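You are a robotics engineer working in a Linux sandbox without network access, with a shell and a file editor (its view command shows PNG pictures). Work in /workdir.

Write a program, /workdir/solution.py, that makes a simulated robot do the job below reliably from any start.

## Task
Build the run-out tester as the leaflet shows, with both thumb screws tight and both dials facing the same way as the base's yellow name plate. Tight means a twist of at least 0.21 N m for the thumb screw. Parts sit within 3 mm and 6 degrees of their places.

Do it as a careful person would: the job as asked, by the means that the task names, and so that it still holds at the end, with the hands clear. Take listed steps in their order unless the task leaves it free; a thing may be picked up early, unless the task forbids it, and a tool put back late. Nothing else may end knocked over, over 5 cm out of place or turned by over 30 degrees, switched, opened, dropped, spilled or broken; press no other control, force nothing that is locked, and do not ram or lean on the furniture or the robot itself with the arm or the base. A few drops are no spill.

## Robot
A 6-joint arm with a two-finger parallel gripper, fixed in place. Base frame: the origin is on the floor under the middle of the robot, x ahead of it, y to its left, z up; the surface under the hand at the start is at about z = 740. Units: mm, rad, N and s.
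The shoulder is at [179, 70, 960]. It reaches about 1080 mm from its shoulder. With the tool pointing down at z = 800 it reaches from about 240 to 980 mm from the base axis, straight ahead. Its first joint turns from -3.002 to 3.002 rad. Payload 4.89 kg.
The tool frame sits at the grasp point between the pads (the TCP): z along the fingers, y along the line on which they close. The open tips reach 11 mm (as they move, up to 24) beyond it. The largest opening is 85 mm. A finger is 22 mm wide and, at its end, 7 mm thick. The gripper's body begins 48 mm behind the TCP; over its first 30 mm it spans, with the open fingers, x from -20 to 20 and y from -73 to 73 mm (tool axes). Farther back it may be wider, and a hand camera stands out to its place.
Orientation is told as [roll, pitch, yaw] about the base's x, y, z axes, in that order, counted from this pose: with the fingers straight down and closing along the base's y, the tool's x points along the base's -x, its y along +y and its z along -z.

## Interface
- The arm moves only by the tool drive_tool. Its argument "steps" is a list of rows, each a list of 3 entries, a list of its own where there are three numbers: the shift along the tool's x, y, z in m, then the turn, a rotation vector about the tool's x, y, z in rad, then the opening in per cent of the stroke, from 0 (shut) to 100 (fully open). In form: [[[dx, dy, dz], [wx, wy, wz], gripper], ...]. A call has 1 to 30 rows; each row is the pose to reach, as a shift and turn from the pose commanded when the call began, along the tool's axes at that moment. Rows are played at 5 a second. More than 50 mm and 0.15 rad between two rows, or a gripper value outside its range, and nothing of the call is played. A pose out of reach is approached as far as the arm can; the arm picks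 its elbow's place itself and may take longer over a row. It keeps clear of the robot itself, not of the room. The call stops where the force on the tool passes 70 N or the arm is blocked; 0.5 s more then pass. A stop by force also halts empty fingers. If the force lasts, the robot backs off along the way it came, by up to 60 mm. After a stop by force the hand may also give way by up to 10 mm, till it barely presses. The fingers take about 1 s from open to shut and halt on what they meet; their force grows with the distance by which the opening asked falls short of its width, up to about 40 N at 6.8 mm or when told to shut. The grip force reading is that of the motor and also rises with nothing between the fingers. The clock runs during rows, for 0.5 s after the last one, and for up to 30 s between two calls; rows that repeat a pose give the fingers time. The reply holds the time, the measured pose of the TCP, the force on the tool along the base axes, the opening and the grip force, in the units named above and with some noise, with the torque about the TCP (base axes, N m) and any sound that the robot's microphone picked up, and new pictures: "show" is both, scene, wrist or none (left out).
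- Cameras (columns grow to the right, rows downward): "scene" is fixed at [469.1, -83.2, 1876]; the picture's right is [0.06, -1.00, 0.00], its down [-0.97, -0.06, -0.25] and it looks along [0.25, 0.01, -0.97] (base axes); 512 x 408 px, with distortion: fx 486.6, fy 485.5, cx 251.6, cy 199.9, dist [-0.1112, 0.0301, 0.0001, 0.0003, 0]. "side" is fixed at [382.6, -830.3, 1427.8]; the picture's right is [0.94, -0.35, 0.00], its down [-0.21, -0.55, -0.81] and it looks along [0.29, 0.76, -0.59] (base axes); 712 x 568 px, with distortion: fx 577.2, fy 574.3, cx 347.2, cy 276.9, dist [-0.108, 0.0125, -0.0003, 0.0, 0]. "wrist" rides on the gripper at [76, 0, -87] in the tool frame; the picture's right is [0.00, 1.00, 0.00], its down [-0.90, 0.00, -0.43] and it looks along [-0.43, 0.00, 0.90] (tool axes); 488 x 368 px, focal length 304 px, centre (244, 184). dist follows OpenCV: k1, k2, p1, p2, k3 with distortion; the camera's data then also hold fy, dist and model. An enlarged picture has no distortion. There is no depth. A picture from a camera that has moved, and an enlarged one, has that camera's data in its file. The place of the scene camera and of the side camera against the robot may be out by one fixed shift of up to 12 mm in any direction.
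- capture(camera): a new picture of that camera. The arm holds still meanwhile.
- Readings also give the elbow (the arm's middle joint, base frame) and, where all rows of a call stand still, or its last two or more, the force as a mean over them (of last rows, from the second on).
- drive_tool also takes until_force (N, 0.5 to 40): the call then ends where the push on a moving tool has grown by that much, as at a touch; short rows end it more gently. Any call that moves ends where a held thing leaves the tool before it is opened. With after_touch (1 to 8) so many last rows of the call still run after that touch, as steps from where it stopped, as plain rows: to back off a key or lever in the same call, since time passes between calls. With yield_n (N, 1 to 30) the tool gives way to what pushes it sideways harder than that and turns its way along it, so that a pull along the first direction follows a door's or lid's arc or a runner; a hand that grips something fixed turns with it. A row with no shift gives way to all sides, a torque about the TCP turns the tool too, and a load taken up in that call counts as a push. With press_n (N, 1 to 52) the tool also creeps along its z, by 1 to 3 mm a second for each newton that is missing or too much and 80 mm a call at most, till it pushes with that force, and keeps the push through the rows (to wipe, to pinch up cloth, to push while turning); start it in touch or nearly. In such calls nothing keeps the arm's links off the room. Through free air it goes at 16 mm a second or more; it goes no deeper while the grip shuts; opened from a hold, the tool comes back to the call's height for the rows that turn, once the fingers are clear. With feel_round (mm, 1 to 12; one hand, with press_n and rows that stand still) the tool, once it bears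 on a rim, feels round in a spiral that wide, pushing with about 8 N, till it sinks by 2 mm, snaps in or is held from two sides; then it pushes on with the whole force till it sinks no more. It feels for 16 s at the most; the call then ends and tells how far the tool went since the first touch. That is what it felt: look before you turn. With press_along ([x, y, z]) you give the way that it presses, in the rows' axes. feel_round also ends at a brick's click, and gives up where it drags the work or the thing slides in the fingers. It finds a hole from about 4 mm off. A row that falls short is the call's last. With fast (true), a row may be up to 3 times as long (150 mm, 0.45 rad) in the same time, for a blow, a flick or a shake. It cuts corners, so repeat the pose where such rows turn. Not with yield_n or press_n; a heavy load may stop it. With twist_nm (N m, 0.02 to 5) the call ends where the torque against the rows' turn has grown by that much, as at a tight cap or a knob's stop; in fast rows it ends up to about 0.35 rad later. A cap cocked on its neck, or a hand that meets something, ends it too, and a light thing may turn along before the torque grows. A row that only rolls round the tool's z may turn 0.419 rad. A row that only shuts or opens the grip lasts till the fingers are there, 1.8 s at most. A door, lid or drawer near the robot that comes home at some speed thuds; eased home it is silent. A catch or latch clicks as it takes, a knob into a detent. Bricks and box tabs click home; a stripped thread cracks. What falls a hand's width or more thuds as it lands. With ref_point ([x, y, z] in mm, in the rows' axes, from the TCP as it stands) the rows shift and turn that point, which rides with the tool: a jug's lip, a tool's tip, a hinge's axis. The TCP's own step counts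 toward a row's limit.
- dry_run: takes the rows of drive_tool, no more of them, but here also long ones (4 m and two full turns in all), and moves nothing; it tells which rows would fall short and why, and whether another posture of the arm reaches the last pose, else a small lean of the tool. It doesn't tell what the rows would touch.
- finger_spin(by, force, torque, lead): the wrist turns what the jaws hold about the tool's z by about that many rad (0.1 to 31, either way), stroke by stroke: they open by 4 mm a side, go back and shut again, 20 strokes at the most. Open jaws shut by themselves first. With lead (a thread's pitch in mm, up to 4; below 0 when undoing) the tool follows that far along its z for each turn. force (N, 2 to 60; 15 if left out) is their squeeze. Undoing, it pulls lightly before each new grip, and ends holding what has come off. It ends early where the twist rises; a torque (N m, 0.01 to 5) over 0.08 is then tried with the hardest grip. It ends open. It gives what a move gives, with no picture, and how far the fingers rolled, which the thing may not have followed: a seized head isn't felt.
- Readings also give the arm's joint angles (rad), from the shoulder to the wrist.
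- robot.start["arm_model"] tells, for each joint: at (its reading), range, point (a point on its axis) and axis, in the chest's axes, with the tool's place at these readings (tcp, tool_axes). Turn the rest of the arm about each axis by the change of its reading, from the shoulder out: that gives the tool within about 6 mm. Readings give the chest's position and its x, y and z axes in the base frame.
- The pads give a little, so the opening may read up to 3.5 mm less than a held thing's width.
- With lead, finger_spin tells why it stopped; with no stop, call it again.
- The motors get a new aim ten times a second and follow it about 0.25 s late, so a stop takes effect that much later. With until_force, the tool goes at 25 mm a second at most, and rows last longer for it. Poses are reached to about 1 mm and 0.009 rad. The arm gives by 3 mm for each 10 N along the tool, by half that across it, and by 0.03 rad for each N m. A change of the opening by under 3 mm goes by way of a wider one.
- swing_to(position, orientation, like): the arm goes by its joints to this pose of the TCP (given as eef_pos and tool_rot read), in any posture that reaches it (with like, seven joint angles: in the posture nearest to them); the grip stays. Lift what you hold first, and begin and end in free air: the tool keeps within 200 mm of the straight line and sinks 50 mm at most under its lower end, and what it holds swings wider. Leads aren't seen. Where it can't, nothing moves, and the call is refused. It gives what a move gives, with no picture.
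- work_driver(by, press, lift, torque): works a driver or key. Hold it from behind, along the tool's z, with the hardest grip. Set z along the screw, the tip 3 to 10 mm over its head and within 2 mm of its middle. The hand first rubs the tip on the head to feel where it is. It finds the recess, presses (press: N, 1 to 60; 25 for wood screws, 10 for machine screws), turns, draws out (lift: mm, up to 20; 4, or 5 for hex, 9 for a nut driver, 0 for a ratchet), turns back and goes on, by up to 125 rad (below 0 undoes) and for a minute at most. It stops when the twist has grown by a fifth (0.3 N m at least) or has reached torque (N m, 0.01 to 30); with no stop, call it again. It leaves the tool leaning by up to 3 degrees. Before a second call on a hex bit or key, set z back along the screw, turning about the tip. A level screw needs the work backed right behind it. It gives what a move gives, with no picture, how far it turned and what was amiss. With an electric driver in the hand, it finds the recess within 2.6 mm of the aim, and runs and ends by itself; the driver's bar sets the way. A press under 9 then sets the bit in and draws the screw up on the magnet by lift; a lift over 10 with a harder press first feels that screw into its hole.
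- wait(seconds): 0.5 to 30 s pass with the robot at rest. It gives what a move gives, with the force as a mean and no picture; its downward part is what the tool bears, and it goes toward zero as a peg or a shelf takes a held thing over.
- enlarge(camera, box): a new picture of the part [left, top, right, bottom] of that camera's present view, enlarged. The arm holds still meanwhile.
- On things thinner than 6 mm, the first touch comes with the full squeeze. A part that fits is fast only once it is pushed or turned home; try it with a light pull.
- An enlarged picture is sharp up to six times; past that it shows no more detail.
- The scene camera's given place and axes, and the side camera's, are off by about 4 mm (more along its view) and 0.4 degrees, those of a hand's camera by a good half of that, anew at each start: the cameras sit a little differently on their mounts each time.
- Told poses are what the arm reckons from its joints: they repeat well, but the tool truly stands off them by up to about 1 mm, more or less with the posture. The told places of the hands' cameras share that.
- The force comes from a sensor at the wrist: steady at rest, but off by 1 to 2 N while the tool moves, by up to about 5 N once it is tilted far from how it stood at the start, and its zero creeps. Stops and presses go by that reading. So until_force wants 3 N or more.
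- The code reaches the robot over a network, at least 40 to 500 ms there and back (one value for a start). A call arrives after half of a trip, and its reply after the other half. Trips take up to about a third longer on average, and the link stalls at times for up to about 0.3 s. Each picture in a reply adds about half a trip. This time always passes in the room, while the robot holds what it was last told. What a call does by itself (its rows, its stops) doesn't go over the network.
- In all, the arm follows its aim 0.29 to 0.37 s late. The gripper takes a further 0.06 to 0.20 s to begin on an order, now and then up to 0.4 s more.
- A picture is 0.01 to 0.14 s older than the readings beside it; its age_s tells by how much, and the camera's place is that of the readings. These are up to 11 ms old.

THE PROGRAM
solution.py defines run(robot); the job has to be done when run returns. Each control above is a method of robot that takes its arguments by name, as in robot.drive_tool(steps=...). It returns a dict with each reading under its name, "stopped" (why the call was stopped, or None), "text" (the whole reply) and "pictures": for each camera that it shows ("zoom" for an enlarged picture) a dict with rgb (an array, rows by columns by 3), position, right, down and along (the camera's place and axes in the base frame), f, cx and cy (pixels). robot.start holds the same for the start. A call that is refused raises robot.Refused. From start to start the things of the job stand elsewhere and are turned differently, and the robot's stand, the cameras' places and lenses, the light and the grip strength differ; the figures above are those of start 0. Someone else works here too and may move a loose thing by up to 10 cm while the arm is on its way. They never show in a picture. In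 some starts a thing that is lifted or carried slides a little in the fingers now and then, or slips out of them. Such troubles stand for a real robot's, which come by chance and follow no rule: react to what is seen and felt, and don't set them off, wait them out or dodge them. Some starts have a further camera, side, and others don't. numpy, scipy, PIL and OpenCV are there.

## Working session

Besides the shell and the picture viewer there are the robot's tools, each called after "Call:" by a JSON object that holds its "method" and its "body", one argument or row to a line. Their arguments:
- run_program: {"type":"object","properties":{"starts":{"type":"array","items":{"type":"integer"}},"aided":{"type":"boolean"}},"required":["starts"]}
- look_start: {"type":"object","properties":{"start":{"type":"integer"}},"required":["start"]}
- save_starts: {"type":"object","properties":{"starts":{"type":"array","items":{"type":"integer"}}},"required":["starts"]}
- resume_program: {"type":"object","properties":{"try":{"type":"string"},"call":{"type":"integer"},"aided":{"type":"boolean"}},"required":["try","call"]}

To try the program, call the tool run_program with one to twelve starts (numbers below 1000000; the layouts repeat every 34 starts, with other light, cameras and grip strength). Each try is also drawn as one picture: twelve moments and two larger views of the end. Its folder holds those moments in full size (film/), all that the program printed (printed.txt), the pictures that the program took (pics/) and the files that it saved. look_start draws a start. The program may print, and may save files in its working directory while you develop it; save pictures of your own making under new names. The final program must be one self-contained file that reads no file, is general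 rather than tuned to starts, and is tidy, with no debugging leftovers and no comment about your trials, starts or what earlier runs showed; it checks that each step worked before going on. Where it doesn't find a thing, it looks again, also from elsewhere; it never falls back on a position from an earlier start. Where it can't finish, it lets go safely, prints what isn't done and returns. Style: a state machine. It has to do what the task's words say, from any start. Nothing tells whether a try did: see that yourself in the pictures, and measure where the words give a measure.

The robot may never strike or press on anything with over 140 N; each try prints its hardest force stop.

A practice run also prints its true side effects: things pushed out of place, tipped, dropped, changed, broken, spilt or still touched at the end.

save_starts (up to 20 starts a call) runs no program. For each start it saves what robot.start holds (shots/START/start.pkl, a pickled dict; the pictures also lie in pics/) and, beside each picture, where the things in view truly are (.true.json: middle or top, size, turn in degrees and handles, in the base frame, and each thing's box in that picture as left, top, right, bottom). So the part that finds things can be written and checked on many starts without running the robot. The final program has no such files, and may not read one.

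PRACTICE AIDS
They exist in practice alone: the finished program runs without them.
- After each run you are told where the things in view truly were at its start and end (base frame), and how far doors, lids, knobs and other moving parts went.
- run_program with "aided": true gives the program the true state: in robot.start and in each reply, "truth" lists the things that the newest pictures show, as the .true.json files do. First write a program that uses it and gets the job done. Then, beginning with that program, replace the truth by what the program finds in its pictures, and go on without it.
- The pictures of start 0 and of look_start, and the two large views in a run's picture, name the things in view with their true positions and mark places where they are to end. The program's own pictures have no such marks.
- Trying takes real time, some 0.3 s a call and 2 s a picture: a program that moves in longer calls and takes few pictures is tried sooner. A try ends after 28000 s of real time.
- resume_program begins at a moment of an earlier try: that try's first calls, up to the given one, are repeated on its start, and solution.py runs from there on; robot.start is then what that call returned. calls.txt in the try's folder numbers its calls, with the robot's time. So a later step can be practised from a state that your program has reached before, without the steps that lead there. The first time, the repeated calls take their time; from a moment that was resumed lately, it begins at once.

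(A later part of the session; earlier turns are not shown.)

```bash
cd /workdir; cat src/a_head.py src/b_shapes.py
```

```text
"""Builds the run-out tester of the leaflet.

The scene camera maps the table. The hand camera, calibrated on the base, then
measures each part on the table, in the fingers and in its seat by fitting the
edges of its model. Grasps and paths are chosen with a model of arm and hand.
Lengths are in mm, angles in rad, and poses are 4 x 4 matrices.
"""
from copy import copy
from dataclasses import dataclass, replace
from functools import cached_property, lru_cache
from itertools import product

import cv2
import numpy as np
from scipy.spatial import cKDTree
from scipy.spatial.transform import Rotation

# ---------------------------------------------------------------- geometry

EX, EY, EZ = np.eye(3)
DEG = np.pi / 180


def pose(p=(0, 0, 0), R=np.eye(3)):
    T = np.eye(4)
    T[:3, :3], T[:3, 3] = R, p
    return T


def rot(vector):
    return Rotation.from_rotvec(vector).as_matrix()


def rotvec(R):
    return Rotation.from_matrix(R).as_rotvec()


def turn(vector):
    return pose(R=rot(vector))


def inv(T):
    return np.linalg.inv(T)


def apply(T, points):
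    return np.asarray(points, float) @ T[:3, :3].T + T[:3, 3]


def unit(v):
    return v / np.maximum(np.linalg.norm(v, axis=-1, keepdims=True), 1e-9)


def norm(v):
    return np.linalg.norm(v, axis=-1)


def heading(angle):
    return np.array([np.cos(angle), np.sin(angle), 0.0])


def azimuth(v):
    return np.arctan2(v[1], v[0])


def angle_between(a, b):
    return np.arctan2(norm(np.cross(a, b)), np.dot(a, b))


def align(a, b):
    """The least rotation that takes direction a to direction b."""
    axis = np.cross(a, b)
    if norm(axis) < 1e-9:
        axis = np.cross(a, EX if abs(a[0]) < 0.9 else EY)
    return rot(unit(axis) * angle_between(a, b))


def turned_about(T, centre, R):
    return pose(centre + R @ (T[:3, 3] - centre), R @ T[:3, :3])


def shifted(T, by):
    return pose(T[:3, 3] + by, T[:3, :3])


def between(A, B, share):
    """The pose at that share of the straight way from A to B."""
    R = A[:3, :3] @ rot(share * rotvec(A[:3, :3].T @ B[:3, :3]))
    return pose(A[:3, 3] + share * (B[:3, 3] - A[:3, 3]), R)


def gap(A, B):
    """Distance and angle from one pose to another."""
    return norm(A[:3, 3] - B[:3, 3]), norm(rotvec(A[:3, :3].T @ B[:3, :3]))


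def spaced(a, b, step):
    """Evenly spaced values from a to b, no more than step apart."""
    a, b = np.asarray(a, float), np.asarray(b, float)
    return np.linspace(a, b, int(np.ceil(np.linalg.norm(b - a) / step)) + 1)


# ---------------------------------------------------------------- shapes
# An edge sample is a row: point, tangent and the normals of its two faces.

def ring(centre, radius, normals, step):
    """Edge samples of a level circle; its normals are given as (outward, up)."""
    count = max(12, int(2 * np.pi * radius / step))
    a = np.arange(count) * 2 * np.pi / count
    out = np.c_[np.cos(a), np.sin(a), 0 * a]
    return np.hstack([centre + radius * out, np.cross(EZ, out)] + [out * r + EZ * z for r, z in normals])


def line(a, b, normals, step):
    a, b = np.asarray(a, float), np.asarray(b, float)
    count = max(2, int(norm(b - a) / step))
    points = a + np.outer((np.arange(count) + 0.5) / count, b - a)
    return np.hstack([points, np.tile(np.concatenate([unit(b - a), *normals]), (count, 1))])


def placed(edges, T):
    return (edges.reshape(-1, 4, 3) @ T[:3, :3].T).reshape(-1, 12) + np.r_[T[:3, 3], np.zeros(9)]


class Turned:
    """A solid of revolution about z; its outline (r, z) runs out, up and in again."""

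    def __init__(self, outline, at=np.eye(4), step=1.5):
        self.outline, self.at, self.step = np.array(outline, float), at, step
        r, z = self.outline.T
        top = np.argmax(z) + 1
        self.heights, self.radii = z[:top] + 1e-6 * np.arange(top), r[:top]
        self.bore = r.min()
        d = unit(np.roll(self.outline, -1, 0) - self.outline)
        self.normals = np.c_[d[:, 1], -d[:, 0]]
        self.creases = np.vstack([ring(z[i] * EZ, r[i], self.normals[[i - 1, i]], step)
                                  for i in range(len(r)) if r[i] > 0 and abs(d[i] @ d[i - 1]) < 0.95])
        self.walls = [(r[i], z[i], z[i + 1]) for i in range(top - 1)
                      if abs(r[i] - r[i + 1]) < 0.01 and z[i + 1] - z[i] > 2.5]
        self.hulls = [np.vstack([ring(z[k] * EZ, r[k], [], 4.0)[:, :3] for k in (i, i + 1)])
                      for i in range(top - 1) if z[i + 1] > z[i]]

    def edges(self, eye):
        rows, far = [self.creases], np.hypot(eye[0], eye[1])
        for r, low, high in self.walls:
            for side in (-1, 1) if far > r else ():
                rim = r * heading(azimuth(eye) + side * np.arccos(r / far))
                rows.append(line(rim + low * EZ, rim + high * EZ, [unit(eye - rim)] * 2, self.step * 0.7))
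        return np.vstack(rows)

    def inside(self, p, grow):
        r, z = np.hypot(p[..., 0], p[..., 1]), p[..., 2]
        reach = np.interp(z, self.heights, self.radii)
        if grow > 0:
            reach = np.max([np.interp(z + d, self.heights, self.radii) for d in (-grow, 0, grow)], 0)
        return ((z > self.heights[0] - grow) & (z < self.heights[-1] + grow) & (r < reach + grow)
                & ((r > self.bore - grow) | (self.bore == 0)))

    def skin(self, step):
        """Points all over the outside, with their normals."""
        rows = []
        for a, b, n in zip(self.outline, self.outline[1:], self.normals):
            rows += [ring(z * EZ, r, [n], step) for r, z in spaced(a, b, step) if r > 0]
        return np.vstack(rows)[:, [0, 1, 2, 6, 7, 8]]


class Block:
    """A box on its foot, with holes (x, y, radius, chamfer) from the top and a bevel or a notch along x."""

    def __init__(self, size, holes=(), bevel=0.0, notch=0.0, at=np.eye(4), step=3.0):
        self.size, self.holes, self.notch, self.at = np.array(size, float), holes, notch, at
        a, b, h = size[0] / 2, size[1] / 2, size[2]
        rows = []
        for s, t in product((-1, 1), (-1, 1)):
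            corner, inset = np.array([s * a, t * b, 0]), bevel * np.array([s, t, 0])
            x_mid, y_mid = corner * [0, 1, 0], corner * [1, 0, 0]
            top, shoulder, dip = h * EZ, (h - bevel) * EZ, t * notch * EY
            rows += [line(corner, x_mid, [t * EY, -EZ], step), line(corner, y_mid, [s * EX, -EZ], step),
                     line(corner + shoulder, x_mid + shoulder, [t * EY, EZ], step),
                     line(corner + shoulder, y_mid + shoulder + dip, [s * EX, EZ], step),
                     line(corner, corner + shoulder, [s * EX, t * EY], step)]
            if bevel:
                rows += [line(corner - inset + top, (corner - inset) * way + top, [EZ, EZ], step) for way in (EX, EY)]
            if notch:
                rows += [line(y_mid + top + dip, y_mid + top - notch * EZ, [s * EX, unit(EZ - t * EY)], step),
                         line(y_mid + top + dip, top + dip, [EZ, unit(EZ - t * EY)], step)]
        if notch:
            rows.append(line([-a, 0, h - notch], [a, 0, h - notch], [unit(EZ + EY), unit(EZ - EY)], step))
        for x, y, r, chamfer in holes:
            rows.append(ring([x, y, h], r + chamfer, [(0, 1), (0, 1)], 1.5))
            if chamfer:
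                rows.append(ring([x, y, h - chamfer], r, [(-0.7, 0.7), (-0.7, 0.7)], 1.5))
        self.creases = np.vstack(rows)
        self.hulls = [np.array(list(product((-a, a), (-b, b), (0, h))))]

    def edges(self, eye):
        return self.creases

    def inside(self, p, grow):
        x, y, z = np.moveaxis(p, -1, 0)
        roof = self.size[2] - np.clip(self.notch - abs(y), 0, None)
        within = (abs(x) < self.size[0] / 2 + grow) & (abs(y) < self.size[1] / 2 + grow) & (z > -grow) & (z < roof + grow)
        for a, b, r, chamfer in self.holes:
            within &= np.hypot(x - a, y - b) > r + np.clip(z - self.size[2] + chamfer, 0, None) - grow
        return within

    def skin(self, step):
        """Points all over the outside, with their normals."""
        low = -self.size * [0.5, 0.5, 0]
        high = low + self.size
        grid = np.array(list(product(*(spaced(a, b, step) for a, b in zip(low, high)))))
        normals = np.isclose(grid, high) * 1.0 - np.isclose(grid, low)
        return np.c_[grid, unit(normals)][normals.any(1) & self.inside(grid, 0.01)]


class Shape:
    """The model of a thing. For a part, z is up as it is built in and the origin is at its foot.

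    marks are edges drawn on it. painted tells which of its points have its colour, and trim which others are black.
    """

    def __init__(self, name, colour, solids, marks=None, painted=None, trim=None, spacing=3.0):
        self.name, self.colour, self.solids, self.marks = name, colour, solids, marks
        self.round = len(solids) == 1 and isinstance(solids[0], Turned)
        skins = [(s.at, s.skin(spacing)) for s in solids]
        self.points = np.vstack([apply(T, k[:, :3]) for T, k in skins])
        self.normals = np.vstack([k[:, 3:] @ T[:3, :3].T for T, k in skins])
        self.painted = painted(self.points) if painted else np.ones(len(self.points), bool)
        self.trim = trim(self.points) if trim else np.zeros(len(self.points), bool)
        self.low, self.high = self.points.min(0), self.points.max(0)
        self.middle = (self.low + self.high) / 2
        self.radius = norm(self.points - self.middle).max()

    def inside(self, p, grow=-0.25):
        within = np.all((p > self.low - 0.5 - grow) & (p < self.high + 0.5 + grow), -1)
        q = p[within]
        within[within] = np.any([s.inside(apply(inv(s.at), q), grow) for s in self.solids], 0)
        return within

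    def hulls(self, T):
        return [apply(T @ s.at, points) for s in self.solids for points in s.hulls]

    def edges(self, eye):
        """Points and tangents of the edges that face an eye, all in the shape's own frame."""
        rows = [] if self.marks is None else [self.marks]
        for s in self.solids:
            rows.append(placed(s.edges(apply(inv(s.at), eye)), s.at))
        e = np.vstack(rows)
        sight = unit(eye - e[:, :3])
        facing = np.maximum((sight * e[:, 6:9]).sum(1), (sight * e[:, 9:]).sum(1)) > 0.05
        return e[facing, :3], e[facing, 3:6]


def rod(radius, length, chamfer):
    r, c = radius, chamfer
    return [(0, 0), (r - c, 0), (r, c), (r, length - c), (r - c, length), (0, length)]


BASE_TOP, SOCKET_DEPTH = 27.0, 6.0
DOWEL_HOLES = [(x, y) for x in (-66, 66) for y in (20, -20)]
STOP_X, PILLAR_X, BUSH_X = -97.0, 132.0, 38.0
DIAL_CENTRE = 70.0
DIAL_FACE = pose([0, 0, DIAL_CENTRE], rot(90 * DEG * EX))
LEAFLET_SHEET = turn(-60 * DEG * EY)
FLAT = [(0, 1), (0, 1)]

BASE = Shape("tester base", "slate", [Block(
    (320, 100, BASE_TOP), [(x, y, 6.3, 1.0) for x, y in DOWEL_HOLES + [(STOP_X, 0)]]
    + [(x, 0, 13.3, 1.0) for x in (-PILLAR_X, PILLAR_X)], bevel=1.2, step=6.0)],
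    np.vstack([ring([x, 0, BASE_TOP - SOCKET_DEPTH], 4.3, FLAT, 1.5) for x in (-PILLAR_X, PILLAR_X)]))
BRIDGE = Shape("bridge", "blue", [Block(
    (296, 29.6, 12), [(0, 0, 5.5, 1.0)] + [(x, 0, 7.5, 1.0) for x in (-BUSH_X, BUSH_X)]
    + [(x, 0, 8.0, 1.0) for x in (-PILLAR_X, PILLAR_X)], step=4.0)])
VEE = Shape("vee block", "black", [Block((24, 62, 34), [(0, y, 6.55, 1.0) for y in (-20, 20)], notch=10, step=2.0)],
            np.vstack([ring([0, y, 0], 7.5, [(0, -1), (0, -1)], 1.5) for y in (-20, 20)]))
DOWEL = Shape("dowel", "steel", [Turned(rod(6, 32, 1.5), step=1.2)])
BAR = Shape("test bar", "steel", [Turned(rod(6, 176, 1.0), step=1.5)])
STOP = Shape("end stop", "brass", [Turned([(0, 0), (4.5, 0), (6, 1.5), (6, 14), (8, 14), (8, 57), (7, 58), (0, 58)])])
PILLAR = Shape("pillar", "steel", [Turned(
    [(4.5, 0), (11.5, 0), (13, 1.5), (13, 64.5), (12.5, 65), (7.5, 65), (7.5, 71.5), (6, 73), (5.3, 73), (4.5, 72.2)])])
COLLAR = Shape("collar", "red", [Turned(
    [(4.5, 0), (6.7, 0), (7.5, 0.8), (7.5, 3), (12.3, 3), (13, 3.7), (13, 12.3), (12.3, 13), (5.7, 13), (4.5, 11.8)])])
BUSH = Shape("bush", "brass", [Turned(
    [(4.2, 0), (6, 0), (7, 1), (7, 11), (10, 11), (10, 19.3), (9.3, 20), (5.45, 20), (4.2, 18.75)])])
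PIN = Shape("orange pin", "orange", [Turned(
    [(0, 0), (3.8, 0), (5, 1.2), (5, 34.5), (10, 34.5), (10, 54), (8, 56), (0, 56)])], painted=lambda p: p[:, 2] > 34.5)
SCREW = Shape("thumb screw", "black", [Turned(
    [(0, 0), (3.5, 0), (4, 0.5), (4, 94.5), (8.8, 94.5), (8.8, 98.5), (13.6, 98.5), (14.8, 99.7), (14.8, 111.3), (13.6, 112.5), (0, 112.5)])],
    ring(16.3 * EZ, 4, [(1, 0), (1, 0)], 1.0), painted=lambda p: p[:, 2] > 94.5)
DIAL = Shape("dial", "white", [
    Turned([(0, 0), (1, 0), (2, 1.2), (2, 20), (3.2, 20), (4, 20.8), (4, 42), (7, 42), (7, 48), (0, 48)]),
    Turned([(0, -8.6), (22.7, -8.6), (23.5, -7.8), (23.5, 3), (25, 3), (25, 8), (24, 9), (0, 9)], DIAL_FACE),
    Turned([(0, 0), (3.5, 0), (3.5, 8), (2.5, 9), (0, 9)], pose([0, 0, DIAL_CENTRE + 23]))],
    placed(ring([0, 0, 9], 22.6, FLAT, 1.5), DIAL_FACE),
    painted=lambda p: (p[:, 1] < -8.9) & (np.hypot(p[:, 0], p[:, 2] - DIAL_CENTRE) < 21),
    trim=lambda p: (p[:, 1] < -3.5) & (abs(np.hypot(p[:, 0], p[:, 2] - DIAL_CENTRE) - 24.5) < 1))

SCREW_RACK = Shape("screw rack", "white", [Block((230, 60, 52), [(x, 0, 4.3, 0.6) for x in (-80, -27, 27, 91)], step=5.0)])
PIN_RACK = Shape("pin rack", "white", [Block(
    (176, 88, 28), [(x, 24, 6.3, 0.7) for x in (-70, -23, 23, 70)] + [(x, -22.5, 5.4, 0.8) for x in (-40, 40)], step=5.0)])
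CRADLE = Shape("cradle", "wood", [Block((140, 32, 5))] + [Block((12, 32, 13), at=pose([x, 0, 0])) for x in (-60, 60)]
               + [Block((12, 9, 5), at=pose([x, y, 13]), step=2.5) for x, y in product((-60, 60), (-11.5, 11.5))])
LEAFLET = Shape("leaflet", "paper", [Block((297, 420, 3), step=7.0, at=LEAFLET_SHEET @ pose([148.5, 0, 0]))], placed(np.vstack(
    [line([x, -201.5, 3], [x, 201.5, 3], [EZ, EZ], 7.0) for x in np.linspace(6.5, 267, 4)]
    + [line([6.5, y, 3], [267, y, 3], [EZ, EZ], 7.0) for y in np.linspace(-201.5, 201.5, 5)]), LEAFLET_SHEET), spacing=7.0)
WALL = Shape("wall", "paper", [Block((20, 1500, 650), step=500, at=pose([10, 0, 0]))], spacing=25.0)
NAME_PLATE = np.array(list(product((-26, 26), (-52, -28), (8, BASE_TOP))))


@dataclass(eq=False)
class Thing:
    """A thing on the table, and how far its pose is to be trusted: 1 once the hand camera has borne it out."""
    shape: Shape
    T: np.ndarray
    built: bool = False
    trust: float = 1.0

    @property
    def middle(self):
        return apply(self.T, self.shape.middle)

    @property
    def points(self):
        return apply(self.T, self.shape.points)
```

```bash
cd /workdir; cat src/c_vision.py src/e_arm.py
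```

```text
# ---------------------------------------------------------------- fitting models to pictures

SIGHT_STEPS = np.r_[0.8, 1.6, 2.5, 3.5, np.arange(5, 30, 2.0), np.arange(30, 125, 4.0)]


def sample(image, uv):
    """Values of an image at picture coordinates, whose whole numbers are the pixels' corners."""
    flat = uv.reshape(-1, 2).astype(np.float32) - 0.5
    grid = np.pad(flat, ((0, -len(flat) % 512 + 512), (0, 0))).reshape(-1, 512, 2)
    values = cv2.remap(image, grid, None, cv2.INTER_LINEAR, borderMode=cv2.BORDER_REPLICATE)
    return values.reshape(-1, *image.shape[2:])[:len(flat)].reshape(*uv.shape[:-1], *image.shape[2:])


class View:
    """A pinhole picture, its camera's pose, and the things (shape, pose) that may hide others in it."""

    def __init__(self, rgb, T, f, centre, screens=()):
        self.rgb, self.T, self.f, self.centre = rgb, T, f, np.asarray(centre, float)
        self.size = np.array(rgb.shape[1::-1])
        self.screens = list(screens)

    @property
    def eye(self):
        return self.T[:3, 3]

    def project(self, points):
        c = (points - self.eye) @ self.T[:3, :3]
        depth = np.maximum(c[..., 2], 1e-3)
        return c[..., :2] / depth[..., None] * self.f + self.centre, depth

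    def on_level(self, uv, z):
        """The points of height z that are seen at these picture coordinates."""
        xy = (np.asarray(uv, float) - self.centre) / self.f
        rays = np.concatenate([xy, np.ones_like(xy[..., :1])], -1) @ self.T[:3, :3].T
        return self.eye + rays * (z - self.eye[2]) / rays[..., 2:]

    def cover(self, hulls, grow=0):
        """The mask of the pixels that convex bodies cover, grown by so many pixels."""
        mask = np.zeros(self.size[::-1], np.uint8)
        for points in hulls:
            uv, depth = self.project(points)
            if (depth > 10).sum() > 2:
                corners = cv2.convexHull(np.clip(uv[depth > 10], -2e4, 2e4).astype(np.int32))
                cv2.fillConvexPoly(mask, corners, 1)
                if grow:
                    cv2.polylines(mask, [corners], True, int(grow > 0), 2 * abs(grow))
        return mask > 0

    def frames(self, uv, margin=2):
        return np.all((uv > margin) & (uv < self.size - margin), -1)

    @cached_property
    def slopes(self):
        """Gradients of the three colours along u and v, in units of the picture's grain or of a soft shadow."""
        image = cv2.GaussianBlur(self.rgb.astype(np.float32), (0, 0), 0.8)
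        level = np.sqrt(cv2.blur(image.mean(2), (3, 3)) + 30)[..., None]
        du, dv = (cv2.Scharr(image, -1, *d) / (32 * level) for d in ((1, 0), (0, 1)))
        size = np.sqrt((du[::3, ::3] ** 2).sum(2))
        grain = np.clip(np.median(size[size > 0]) if size.any() else 0, 0.06, 0.1)
        return du / np.float32(grain), dv / np.float32(grain)

    def unhidden(self, points, shape, T, screens=()):
        """Which points of a thing the camera can see."""
        seen, sights = self.frames(self.project(points)[0]), unit(self.eye - points)
        rays = points[seen, None] + sights[seen, None] * SIGHT_STEPS[:, None]
        seen[seen] = ~shape.inside(apply(inv(T), rays)).any(1)
        for other, where in [*self.screens, *screens]:
            offsets = apply(where, other.middle) - points
            along = (offsets * sights).sum(1)
            behind = seen & (norm(offsets - along[:, None] * sights) < other.radius) & (along > -other.radius)
            if behind.any():
                steps = along[behind, None] + np.linspace(-1, 1, 60) * other.radius
                steps = np.clip(steps, 0.8, norm(self.eye - points[behind])[:, None])
                rays = points[behind, None] + sights[behind, None] * steps[..., None]
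                seen[behind] = ~other.inside(apply(inv(where), rays)).any(1)
        return seen

    def outline(self, shape, T, screens=()):
        """The visible edge samples of a thing: points and their normals in the picture."""
        points, tangents = shape.edges(apply(inv(T), self.eye))
        points, tangents = apply(T, points), tangents @ T[:3, :3].T
        uv, depth = self.project(points)
        along = (self.project(points + 0.1 * tangents)[0] - uv) * depth[:, None] / (0.1 * self.f)
        keep = self.unhidden(points, shape, T, screens) & (norm(along) > 0.2)
        return points[keep], unit(along[keep])[:, ::-1] * [1, -1]


class Probe:
    """The edges that a picture holds across the outline of a thing."""

    def __init__(self, view, shape, T, reach, screens=()):
        self.view = view
        points, self.normals = view.outline(shape, T, screens)
        self.local = apply(inv(T), points)
        self.uv, depth = view.project(points)
        self.pixel = depth / view.f
        half = int(np.clip(reach / np.median(self.pixel) if len(points) else 0, 4, 60))
        steps = np.arange(-half, half + 1.0)
        at = self.uv[:, None] + steps[:, None] * self.normals[:, None]
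        du, dv = (sample(s, at) for s in view.slopes)
        nu, nv = self.normals.T[..., None, None]
        across = norm(du * nu + dv * nv)
        strength = (across - 1.5 * norm(dv * nu - du * nv))[:, 1:-1] * view.frames(at[:, 1:-1])
        a, b, c = across[:, :-2], across[:, 1:-1], across[:, 2:]
        peaks = np.where((b >= a) & (b > c), np.clip(strength - 2, 0, None), 0)
        best = np.argsort(-peaks, 1)[:, :8]
        offsets = steps[1:-1] + 0.5 * (a - c) / np.minimum(a - 2 * b + c, -1e-6)
        self.offsets = np.take_along_axis(offsets, best, 1)
        peaks = np.take_along_axis(peaks, best, 1)
        self.weights = peaks / (peaks + 3)

    def match(self, T, blur):
        """For each sample: its point, the way across its edge, how far off the edge is, and the trust in that."""
        view, points = self.view, apply(T, self.local)
        uv, depth = view.project(points)
        misses = (self.offsets - ((uv - self.uv) * self.normals).sum(1)[:, None]) * self.pixel[:, None]
        width = np.maximum(blur, 0.7 * self.pixel)
        w = self.weights * np.exp(-0.5 * (misses / width[:, None]) ** 2)
        total = w.sum(1)
        across = np.c_[self.normals, -((uv - view.centre) * self.normals).sum(1) / view.f] @ view.T[:3, :3].T
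        return points, across, (w * misses).sum(1) / (total + 1e-9), total / (total + 0.15) / width ** 2

    def support(self, T):
        """For each sample, how well the picture bears it out, from 0 to 1."""
        uv = self.view.project(apply(T, self.local))[0]
        misses = self.offsets - ((uv - self.uv) * self.normals).sum(1)[:, None]
        width = np.maximum(0.3 / self.pixel, 0.9)[:, None]
        return (np.sqrt(self.weights) * np.exp(-0.5 * (misses / width) ** 2)).max(1, initial=0)


@dataclass
class Fit:
    T: np.ndarray
    score: float
    samples: int


def fit(shape, T, views, shift, tilt, reach=3.0, screens=(), pivot=None):
    """Refines a pose. shift and tilt tell how far it may be off along and about x, y and z, at its middle or at a pivot."""
    prior = np.diag(np.r_[np.broadcast_to(tilt, 3), np.broadcast_to(shift, 3)] ** -2.0) * 6
    pivot = shape.middle if pivot is None else apply(inv(T), pivot)
    start, first = T, apply(T, pivot)
    for blurs in ((reach, reach * 0.7, reach * 0.5, reach * 0.35), (reach * 0.3, reach * 0.2, 0.3), (0.25, 0.2, 0.2)):
        probes = [Probe(v, shape, T, 2.5 * blurs[0], screens) for v in views]
        for blur in np.repeat(blurs, 2):
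            middle = apply(T, pivot)
            points, across, misses, trust = map(np.concatenate, zip(*(p.match(T, max(blur, 0.2)) for p in probes)))
            J = np.c_[np.cross(points - middle, across), across]
            drift = np.r_[rotvec(T[:3, :3] @ start[:3, :3].T), middle - first]
            H = J.T @ (J * trust[:, None]) + prior
            if shape.round:
                H[:3, :3] += 1e6 * np.outer(T[:3, 2], T[:3, 2])
            step = np.linalg.solve(H, J.T @ (trust * misses) - prior @ drift)
            T = shifted(turned_about(T, middle, rot(step[:3])), step[3:])
    support = np.concatenate([p.support(T) for p in probes])
    return Fit(T, support.sum() / (len(support) + 5), len(support))


def fit_mount(shape, T, views, reach=5.0):
    """Fits the error of a camera's given pose together with the place and heading of a thing that it saw.

    The views are corrected in place. Returns the correction, in the camera's own frame, and the thing's fit.
    """
    error, prior = np.eye(4), np.diag(np.r_[[0.006] * 3, [3.0] * 3, 1, 50, 50] ** -2.0)
    for blurs in ((reach, reach * 0.7, reach * 0.5), (reach * 0.4, reach * 0.25, 0.6), (0.5, 0.4, 0.3), (0.3, 0.25, 0.2)):
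        probes = [Probe(v, shape, T, 2.5 * blurs[0]) for v in views]
        for blur in np.repeat(blurs, 3):
            H, g = prior.copy(), -prior @ np.r_[rotvec(error[:3, :3]), error[:3, 3], 0, 0, 0]
            for probe in probes:
                points, across, misses, trust = probe.match(T, blur)
                R, trust = probe.view.T[:3, :3], trust / max(len(points), 100) * 10
                J = np.c_[-np.cross(points - probe.view.eye, across) @ R, -across @ R,
                          np.cross(points - T[:3, 3], across)[:, 2], across[:, :2]]
                H += J.T @ (J * trust[:, None])
                g += J.T @ (trust * misses)
            step = np.linalg.solve(H, g)
            change = pose(step[3:6], rot(step[:3]))
            error, T = error @ change, shifted(turned_about(T, T[:3, 3], rot(step[6] * EZ)), [*step[7:], 0])
            for view in views:
                view.T = view.T @ change
    support = np.concatenate([p.support(T) for p in probes])
    return error, Fit(T, support.sum() / (len(support) + 5), len(support))


# ---------------------------------------------------------------- the arm

UPPER_ARM, FOREARM, SIDESTEP, WRIST, HAND = 425.0, 392.0, 134.0, 100.0, 242.0
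JOINT_LOW, JOINT_HIGH = np.array([(-2.9, 2.9), (-1.55, 1.85), (0.22, 2.7), (-1.05, 4.65), (0.35, 2.8), (-2.97, 2.97)]).T
TOOL_DOWN = np.diag([-1.0, 1.0, -1.0])
STROKE = 85.0
ROW_SHIFT, ROW_TURN = 42.0, 0.11
GIVE = 0.33
# The robot's stand: its chest, and where the mast behind the shoulder rises.
CHEST, MAST = Shape("chest", "black", [Block((200, 410, 60), step=200, at=pose([80, 0, 745]))], spacing=14.0), (-70, -162)


def dot(a, b):
    return (a * b).sum(-1)


def plane_axes(q1):
    """Outward along the arm's plane, and across it."""
    c, s = np.cos(q1), np.sin(q1)
    return np.stack([c, s, 0 * c], -1), np.stack([-s, c, 0 * c], -1)


class Linkage:
    """The arm's kinematics with the elbow up, for one pose or posture or for many."""

    def __init__(self, shoulder):
        self.shoulder = shoulder

    def joints(self, T):
        """The joint angles for a tool pose; not a number where it is out of reach."""
        x, z = T[..., :3, 0], T[..., :3, 2]
        w = T[..., :3, 3] - HAND * z - self.shoulder
        with np.errstate(invalid="ignore"):
            far = np.hypot(w[..., 0], w[..., 1])
            q1 = np.arctan2(w[..., 1], w[..., 0]) - np.arcsin(SIDESTEP / np.where(far > 200, far, np.nan))
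            out, across = plane_axes(q1)
            link = unit(np.cross(z, across))
            ahead, up = dot(w - WRIST * link, out), (w - WRIST * link)[..., 2]
            q3 = np.arccos((ahead ** 2 + up ** 2 - UPPER_ARM ** 2 - FOREARM ** 2) / (2 * UPPER_ARM * FOREARM))
            q2 = np.arctan2(ahead, up) - np.arctan2(FOREARM * np.sin(q3), UPPER_ARM + FOREARM * np.cos(q3))
            q4 = q2 + q3 + np.arctan2(link[..., 2], dot(link, out))
            q = np.stack([q1, q2, q3, q4, np.arccos(dot(z, across)), np.arctan2(dot(np.cross(x, link), z), -dot(link, x))], -1)
            return np.where(np.all((q > JOINT_LOW) & (q < JOINT_HIGH), -1, keepdims=True), q, np.nan)

    def chain(self, q):
        """The tool's pose, and points along the forearm and the wrist."""
        out, across = plane_axes(q[..., 0])
        q2, q3, q4, q5, q6 = (q[..., i, None] for i in range(1, 6))
        elbow = self.shoulder + UPPER_ARM * (np.sin(q2) * out + np.cos(q2) * EZ)
        wrist = elbow + FOREARM * (np.sin(q2 + q3) * out + np.cos(q2 + q3) * EZ)
        link = np.cos(q2 + q3 - q4) * out - np.sin(q2 + q3 - q4) * EZ
        centre = wrist + SIDESTEP * across + WRIST * link
        z = np.cos(q5) * across - np.sin(q5) * np.cross(link, across)
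        x = -np.cos(q6) * link - np.sin(q6) * np.cross(z, link)
        T = np.zeros((*q.shape[:-1], 4, 4))
        T[..., :3, :], T[..., 3, 3] = np.stack([x, np.cross(z, x), z, centre + HAND * z], -1), 1
        points = [wrist + share * (elbow - wrist) for share in np.linspace(0, 1, 8)]
        points += [wrist + side * across for side in (-10, 45, 90, 145)]
        points += [centre + along * link for along in (-50, 12)] + [centre + along * z for along in (-12, 45, 80)]
        return T, np.stack(points, -2)


def tip_reach(width):
    """How far the fingertips stand out beyond the TCP at an opening."""
    return np.sqrt(57.5 ** 2 - (width / 2 - 5.7) ** 2) - 33


def hand_boxes(width):
    """Boxes (low and high corner) round the half of the hand with positive y; the first two are the finger."""
    y, tip = width / 2, tip_reach(width)
    return np.array([[(-11, y, tip - 38), (11, y + 7.5, tip)], [(-8, y + 7, tip - 38), (8, y + 14, tip - 5.3)],
                     [(-14, y + 2, tip - 57), (14, y + 30, tip - 37)], [(-20, y + 3, -50), (20, y + 33, tip - 44)],
                     [(-20, 0, -95), (20, 73, -48)], [(-38, 0, -160), (38, 40, -80)], [(-65, 0, -135), (82, 22, -100)],
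                     [(61, 0, -120), (103, 20, -79)]])


@lru_cache(64)
def hand_shape(width):
    """The fingers as a thing that hides others from the hand camera."""
    knuckle = [(-20, 8, -65), (20, width / 2 + 8, tip_reach(width) - 45)]
    boxes = np.vstack([hand_boxes(width)[:5], [knuckle]]) + [[-0.8, -0.3, 0], [0.8, 1, 0.8]]
    return Shape("hand", "black", [Block(high - low, step=20, at=pose([0, side * (low[1] + high[1]) / 2, low[2]]))
                                   for (low, high), side in product(boxes, (-1, 1))], spacing=20.0)


class Arm:
    """Moves the tool to poses in the base frame and keeps the latest readings."""

    def __init__(self, robot):
        self.robot, start = robot, robot.start
        self.linkage = Linkage(np.add(start["chest position"], start["arm_model"]["point"][0]))
        self.read(start)
        self.goal, self.opening, self.in_step = self.T, self.width, True
        self.lens = view_of(start["pictures"]["wrist"])
        self.mount = inv(self.T) @ self.lens.T

    def read(self, reply):
        self.T = pose(reply["eef_pos"], Rotation.from_euler("xyz", reply["tool_rot"]).as_matrix() @ TOOL_DOWN)
        self.q = np.delete(reply["joint angles"], 2)
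        self.width, self.force = reply["width"], np.array(reply["contact_force"])
        self.stopped = reply["stopped"]

    def drive(self, poses, rest=1, **options):
        """Plays poses as rows. Tells whether all were played."""
        poses = [*poses, *[poses[-1]] * rest]
        while poses:
            steps = [inv(self.goal) @ T for T in poses[:30]]
            count = max(1, np.argmax([norm(rotvec(s[:3, :3])) > 2.4 for s in steps] + [True]))
            rows = [[(s[:3, 3] / 1000).tolist(), rotvec(s[:3, :3]).tolist(), float(100 * self.opening / STROKE)]
                    for s in steps[:count]]
            reply = self.robot.drive_tool(steps=rows, **options)
            self.read(reply)
            fell_short = "out of reach" in reply["text"]
            way, self.goal, poses = unit((poses[-1] - self.goal)[:3, 3]), poses[count - 1], poses[count:]
            if self.stopped or fell_short:
                on_line = shifted(self.goal, way * dot(way, (self.T - self.goal)[:3, 3]))
                self.goal, self.in_step = on_line if "until_force" in options and not fell_short else self.T, False
                return False
        return True

    def settle(self):
        """Brings the pose that the rows count from in line with the readings; for use in free air."""
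        self.goal, self.in_step = between(self.goal, self.T, 0.5 if self.in_step else 1.0), True

    def line(self, T, step=25.0, **options):
        """Moves the tool straight to a pose."""
        distance, angle = gap(self.goal, T)
        count = int(max(distance / step, angle / ROW_TURN)) + 1
        return self.drive([between(self.goal, T, (i + 1) / count) for i in range(count)], **options)

    def rise(self, height):
        """Lifts the tool straight up, slowly at first."""
        heights = [h for h in (2, 5, 9, 15, 24, *range(36, int(height), 15)) if h < height] + [height]
        done = self.drive([shifted(self.goal, h * EZ) for h in heights], rest=2)
        self.settle()
        return done

    def press(self, force, **options):
        """Pushes straight down, and eases off again. Returns the tool's pose under the push."""
        self.drive([self.goal], rest=6, press_n=force, press_along=(-self.goal[2, :3]).tolist(), **options)
        pushed, self.in_step = self.T, False
        self.goal = shifted(self.T, -GIVE * self.force[2] * EZ)
        self.line(pushed, 2.0, rest=0)
        return pushed

    def grip(self, opening):
        if abs(opening - self.opening) > 0.5:
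            self.opening = float(np.clip(opening, 0, STROKE))
            self.drive([self.goal], rest=0)

    def spin(self, **options):
        """Turns what the jaws are round. Returns how far they rolled, and whether the twist asked for was reached."""
        reply = self.robot.finger_spin(**options)
        self.read(reply)
        self.goal, self.opening, self.in_step = self.T, self.width, False
        return abs(reply["fingers rolled"]), "rose to the torque asked for" in (self.stopped or "")

    def photo(self, points=None, margin=12.0):
        """A picture of the hand camera, enlarged round these points if any are given."""
        lens = View(self.lens.rgb, self.T @ self.mount, self.lens.f, self.lens.centre)
        size, corner = lens.size, np.zeros(2)
        if points is not None:
            uv, depth = lens.project(points)
            room = margin * lens.f / np.median(depth)
            low, high = np.clip(uv.min(0) - room, 0, size), np.clip(uv.max(0) + room, 0, size)
            size = lens.size * np.clip(((high - low) / lens.size).max(), 0.2, 1)
            corner = np.clip((low + high - size) / 2, 0, lens.size - size)
        if size[0] > 0.9 * lens.size[0]:
            picture = self.robot.capture(camera="wrist")["pictures"]["wrist"]
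        else:
            picture = self.robot.enlarge(camera="wrist", box=[int(c) for c in (*corner, *(corner + size))])["pictures"]["zoom"]
        hand = hand_shape(round(self.width + 1.5 * (self.opening < self.width - 3)))
        return View(picture["rgb"], lens.T, picture["f"], (picture["cx"], picture["cy"]), [(hand, self.T)])

    def scene_map(self):
        whole = self.robot.capture(camera="scene")["pictures"]["scene"]
        return stitch(whole, [view_of(self.robot.enlarge(camera="scene", box=box)["pictures"]["zoom"])
                              for box in tile_boxes(whole)])
```

View /tmp/a.png

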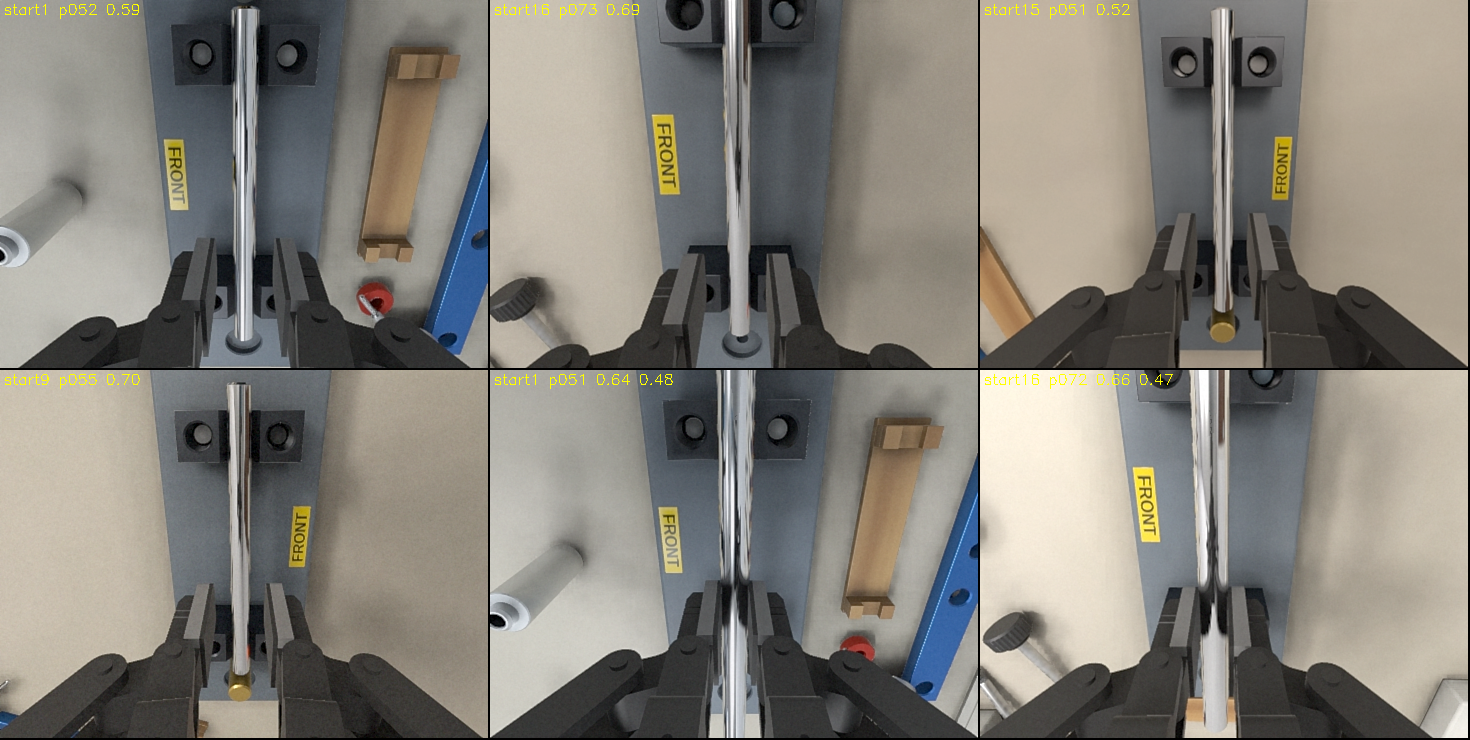

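```bash
cd /workdir; cat dev/ed.py dev/hooks.py; wc -l runs/016_*/calls.txt; cat dev/brief.py
```

```text
A,B,C,D,E_,F,G,H=['/workdir/'+f for f in('src/a_head.py','src/b_shapes.py','src/c_vision.py','src/d_survey.py','src/e_arm.py','src/f_plan.py','src/g_job.py','dev/hooks.py')]
def sub(f,a,b,n=1):
    s=open(f).read(); assert s.count(a)>=1,(f,a); open(f,'w').write(s.replace(a,b) if n==0 else s.replace(a,b,n))
def span(f,a,b,new):
    """replace from the start of a up to (not including) b; b=None: to the end"""
    s=open(f).read(); i=s.index(a); j=len(s) if b is None else s.index(b,i+1); open(f,'w').write(s[:i]+new+s[j:])
# ======================= development instrumentation (not part of the final program)
import pickle as _pk, time as _tm, os as _os, traceback as _tb, sys as _sys
np.set_printoptions(precision=2, suppress=True, linewidth=200)
_log = None; _N = dict(calls=0, photo=0, t0=_tm.time()); _JOB = [None]
def LOG(*a):
    global _log
    if _log is None: _log = open('log.txt', 'w')
    _log.write(' '.join(('%.2f' % x) if isinstance(x, (float, np.floating)) else str(x) for x in a) + '\n'); _log.flush()
_STD = ('time_s', 'eef_pos', 'tool_rot', 'contact_force', 'ft_torque', 'width', 'gripper_force', 'joint angles', 'elbow', 'chest position', 'chest axes')
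class _Proxy:
    def __init__(s, r): s.r = r; s.start = r.start; s.truth = None
    def __getattr__(s, name):
        if name == 'Refused': return s.r.Refused
        def call(**k):
            _N['calls'] += 1
            r = getattr(s.r, name)(**k)
            if r.get('truth'): s.truth = r['truth']
            if 'eef_pos' in r:
                extra = [l for l in r['text'].split('\n') if l.split(':')[0] not in _STD and l.strip() and not l.startswith(('mean force','joints allow','hardest press','stops so far','stopped in'))]
                LOG('   #%d' % _N['calls'], name[:5], len(k.get('steps', [])), {a: b for a, b in k.items() if a not in ('steps', 'press_along')} or '', 't%.0f' % r['time_s'], r['eef_pos'], 'F', r['contact_force'], *(['T', r['ft_torque']] if name != 'drive_tool' else []), 'w', r['width'], (r['stopped'] or '').replace('the force on the tool changed by as much as was asked; the commanded pose now lies on the row\'s line, as far along as the tool got','TOUCH'), extra or '')
            return r
        return call
_fit = fit
_items = []
def fit(shape, T, views, *a, **k):
    f = _fit(shape, T, views, *a, **k)
    who = _sys._getframe(1).f_code.co_name
    if who == 'measure_mate': who = 'aim'
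    if who == 'look' and shape is not _JOB[0].part.shape: who = 'nb'
    if who == 'account_for': who = 'nb'
    if who == '<dictcomp>' or who == 'find_in_seat': who = 'check'
    if who not in ('explain_patch', '<genexpr>', '<listcomp>', 'likeliest_pose', 'fit_propped'):
        LOG('   fit', who, shape.name, 'score', f.score, 'n', f.samples, 'moved', apply(f.T, shape.middle) - apply(T, shape.middle), 'rot', rotvec(f.T[:3, :3] @ T[:3, :3].T) / DEG, 'at', apply(f.T, shape.middle))
        _items.append((shape.name, f.T, f.score, [(getattr(v, 'tag', None) or _TAG.get(id(v.rgb)), v.T) for v in views], who))
    return f
_TAG = {}; _KEEP = []
_photo = Arm.photo
def _photo2(self, *a, **k):
    v = _photo(self, *a, **k); _N['photo'] += 1; v.tag = 'p%03d' % _N['photo']; _TAG[id(v.rgb)] = v.tag; _KEEP[:] = _KEEP[-8:] + [v.rgb]
    _os.makedirs('views', exist_ok=True)
    cv2.imwrite('views/%s.png' % v.tag, v.rgb[..., ::-1])
    j = _JOB[0]
    _pk.dump(dict(T=v.T, f=v.f, centre=v.centre, tool=self.T, width=self.width, opening=self.opening, in_hand=j.in_hand, gain=j.gain, things=[(t.shape.name, t.T, t.built, t is j.part) for t in j.things], truth=self.robot.truth), open('views/%s.pkl' % v.tag, 'wb'))
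    LOG('   photo', v.tag, '#%d' % _N['calls'], 'f', round(v.f)); return v
Arm.photo = _photo2
_isc = in_standard_colours
def in_standard_colours(view, *a):
    v, g = _isc(view, *a); v.tag = getattr(view, 'tag', None); return v, g
_map = Arm.scene_map
def _map2(self):
    v = _map(self); _N['photo'] += 1; v.tag = 'p%03d' % _N['photo']; _os.makedirs('views', exist_ok=True)
    cv2.imwrite('views/%s.png' % v.tag, np.clip(v.rgb[..., ::-1], 0, 255).astype(np.uint8))
    _pk.dump(dict(T=v.T, f=v.f, centre=v.centre, truth=self.robot.truth, scene=True, error=_JOB[0].scene_error), open('views/%s.pkl' % v.tag, 'wb')); LOG('   map', v.tag); return v
Arm.scene_map = _map2
_find = Chart.find
def _find2(self, shape, *a):
    fs = _find(self, shape, *a)
    for f in fs[:_sys._getframe(1).f_code.co_name == 'look']: LOG('   find', shape.name, f.score, apply(f.T, shape.middle), 'z', f.T[:3, 2], 'next', [('%.2f' % g.score, '%.1f' % g.T[2, 2]) for g in fs[1:3]])
    return fs
Chart.find = _find2
_lk = likeliest_pose
def likeliest_pose(shape, finds, charts, others):
    _pk.dump((shape.name, [(f.T, f.score, f.handicap) for f in finds], [c.view.tag for c in charts], [(t.shape.name, t.T) for t in others]), open('likely%03d.pkl' % _N['photo'], 'wb'))
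    f = _lk(shape, finds, charts, others); LOG('   likeliest', f.score, apply(f.T, shape.middle), 'z', f.T[:3, 2])
    _items.append((shape.name, f.T, f.score, [(c.view.tag, c.view.T) for c in charts], 'final')); return f
_prop = fit_propped
def fit_propped(shape, uv, charts, screens):
    _pk.dump((shape.name, uv, [c.view.tag for c in charts], [(t.shape.name, t.T) for t in _JOB[0].things]), open('propped%03d_%s.pkl' % (_N['photo'], shape.name[-3:]), 'wb'))
    t = _tm.time(); f = _prop(shape, uv, charts, screens); LOG('   propped', shape.name, f.score, apply(f.T, shape.middle), 'z', f.T[:3, 2], '%.0f s' % (_tm.time() - t))
    _items.append((shape.name, f.T, f.score, [(c.view.tag, c.view.T) for c in charts], 'propped')); return f
_stock = Job.take_stock
def _stock2(self, chart, least):
    n = list(self.things); _stock(self, chart, least)
    new = [t for t in self.things if t not in n]
    if new or self.missing(): LOG('   stock', '; '.join('%s %.2f %s' % (t.shape.name.split()[-1], t.trust, np.rint(t.middle).astype(int)) for t in new), 'MISSING' if self.missing() else '', *[s.name for s in self.missing()])
Job.take_stock = _stock2
def _wrap(name):
    f = getattr(Job, name)
    def g(self):
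        _JOB[0] = self
        LOG('==', name, self.seat and '%d:%s' % (self.seats.index(self.seat), self.seat.shape.name), self.part and self.part.shape.name, 'aside' if self.waiting else '', 'call', _N['calls'], 'real %.0f' % (_tm.time() - _N['t0']))
        _os.makedirs('states', exist_ok=True)
        if name in ('choose', 'insert', 'tighten', 'look'): _pk.dump(_dump(self), open('states/%04d_%s.pkl' % (_N['calls'], name), 'wb'))
        if STOP_AT(self, name): return None
        try: nxt = f(self)
        finally: _pk.dump(_items, open('fits.pkl', 'wb'))
        if name == 'plan' and self.move:
            m = self.move; LOG('   move cost', m.cost, 'w', m.width, 'open', m.take.opening, 'take', m.take.cost, 'tilt %.0f' % (angle_between(m.take.T[:3, 2], -EZ) / DEG), 'G', grasps_of(self.part.shape)[0][m.grasp][:3, 2:].T.ravel(), 'aside' if m.aside else '')
        return nxt
    g.__name__ = name; setattr(Job, name, g)
_SH = {s.name: s for s in [*STOCK, LEAFLET]}
def _dump(j):
    ix = lambda t: j.things.index(t) if t in j.things else None
    d = {k: v for k, v in j.__dict__.items() if not callable(v) and k not in ('arm', 'seats', 'things', 'base', 'seat', 'part', 'phantoms', 'waiting', 'move', 'leave', 'uncovered', 'spots', 'chest', 'wall')}
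    flat = lambda o: o and {k: (flat(v) if isinstance(v, Stance) else v) for k, v in o.__dict__.items()}
    return dict(d=d, things=[dict(t.__dict__, shape=t.shape.name) for t in j.things], base=ix(j.base), part=ix(j.part), seat=j.seat and j.seats.index(j.seat), seats=[ix(s.part) for s in j.seats],
                move=flat(j.move), leave=flat(getattr(j, 'leave', None)), arm={k: getattr(j.arm, k) for k in ('goal', 'opening', 'in_step', 'mount')}, lens=(j.arm.lens.rgb.shape, j.arm.lens.f, j.arm.lens.centre), q=j.arm.q)
def _restore(j, s):
    j.__dict__.update(s['d']); j.waiting = []; j.things = [Thing(**dict(t, shape=_SH[t['shape']])) for t in s['things']]
    at = lambda i: None if i is None else j.things[i]
    j.base, j.part, j.seat = at(s['base']), at(s['part']), None if s['seat'] is None else j.seats[s['seat']]
    for seat, i in zip(j.seats, s['seats']): seat.part = at(i)
    j.move = s['move'] and Move(**dict({'source': None, **s['move']}, take=Stance(**s['move']['take']))); j.leave = s['leave'] and Stance(**s['leave'])
    j.wall = Thing(WALL, far_edge(j.table), True)
    j.arm.__dict__.update(s['arm']); j.arm.lens = View(np.zeros(s['lens'][0], np.uint8), np.eye(4), *s['lens'][1:])
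STATES = [n for n in ('survey', 'sweep', 'choose', 'look', 'plan', 'pick', 'carry', 'aim', 'put_down', 'insert', 'check', 'tighten', 'finish', 'inspect', 'search', 'scan_', 'give_up', 'nudge', 'set_aside') if hasattr(Job, n)]
for _n in STATES: _wrap(_n)
_sb = Job.setback
def _sb2(self, what, w=1): LOG('!! setback', what); return _sb(self, what, w)
Job.setback = _sb2
STOP_AT = lambda job, name: False
RESUME = None
_run = run
def run(robot):
    try:
        if not RESUME: return _run(_Proxy(robot))
        first = _pk.load(open('/workdir/shots/0/start.pkl', 'rb')); p = _Proxy(robot); p.start = dict(first, **{k: v for k, v in robot.start.items() if k != 'pictures'})
        job = Job(p); _restore(job, _pk.load(open(RESUME, 'rb'))); state = getattr(job, RESUME[:-4].split('/')[-1][5:]); _N['calls'] = int(RESUME.split('/')[-1][:4])
        job.seat.setbacks = 0; job.arm.read(p.wait(seconds=0.5))
        while state: state = state()
    except Exception:
        LOG(_tb.format_exc()); print(_tb.format_exc()[-600:])
  483 runs/016_start1/calls.txt
  490 runs/016_start13/calls.txt
  480 runs/016_start15/calls.txt
  662 runs/016_start16/calls.txt
  502 runs/016_start18/calls.txt
  522 runs/016_start5/calls.txt
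 1144 runs/016_start9/calls.txt
 4283 total
"""brief.py run_dir [from_seat]: one line per part move"""
import sys,re
for d in sys.argv[1:]:
    print('#####',d); out='';chk=[]
    L=open(f'/workdir/runs/{d}/log.txt').read().split('\n'); st=''
    def nums(s): return re.findall(r'-?\d+\.?\d*(?:e-?\d+)?',s)
    def vec(l,key): return ','.join('%.1f'%float(x) for x in nums(l.split(key)[1].split(']')[0]))
    for i,l in enumerate(L):
        w=l.split()
        if not w: continue
        if chk and not l.startswith('   fit check'):
            out+=' chk%.2f z%s'%max(chk); chk=[]
        if w[0]=='==':
            st=w[1]
            if st in('nudge','look','survey','finish','sweep','inspect','give_up'):
                if out: print(out)
                out='%s %s #%s r%s'%(st[:6],' '.join(w[2:-4]).replace('None',''),w[-3],w[-1])
            elif st not in('plan','pick','carry','aim','check','choose'): out+=' '+st[:3].upper()
        elif w[0]=='!!': out+=' !!'+' '.join(w[2:])
        elif w[0]=='fit':
            sc=float(l.split('score')[1].split()[0])
            if w[1]=='nb' or w[1]=='likeliest_pose': pass
            elif w[1]=='check': chk.append((sc,vec(l,' at ').split(',')[2]))
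            elif w[1]=='measure_in_hand': out+=' hand%.2f(%s;%s)'%(sc,vec(l,'moved'),vec(l,'rot').split(',')[1])
            elif w[1] in('pick','aim'): out+=' %s%.2f(%s)'%(w[1][0],sc,','.join(vec(l,'moved').split(',')[:2]))
            else: out+=' %s%.2f'%(w[1][0],sc)
        elif w[0]=='likeliest': out+=' two'+w[1]
        elif w[0]=='find' and st=='look': out+=' f'+re.search(r' (-?\d\.\d\d) ',l).group(1)
        elif w[0]=='move': out+=' cost%s t%s'%(w[2],l.split('tilt')[1].split()[0])+(' ASIDE' if 'aside' in l else '')
        elif w[0][0]=='#':
            if 'feel' in l: out+=' FEEL'
            if st in('insert',) and ('press_n' in l or 'until' in l): out+=' z%s F(%s)'%(nums(l.split('[')[1])[2],vec(l,' F '))
            tail=l.split(' w ')[1].split(' ',1)[1].strip() if ' w ' in l else ''
            tail=re.sub(r"\[.hardest press of base[^\]]*\]","",tail).strip()
            if tail and "TOUCH" not in tail: out+=' {%s}'%tail[:170]
        elif w[0] in('Traceback','File') or 'Error' in l: out+='\n'+l
    print(out)
```

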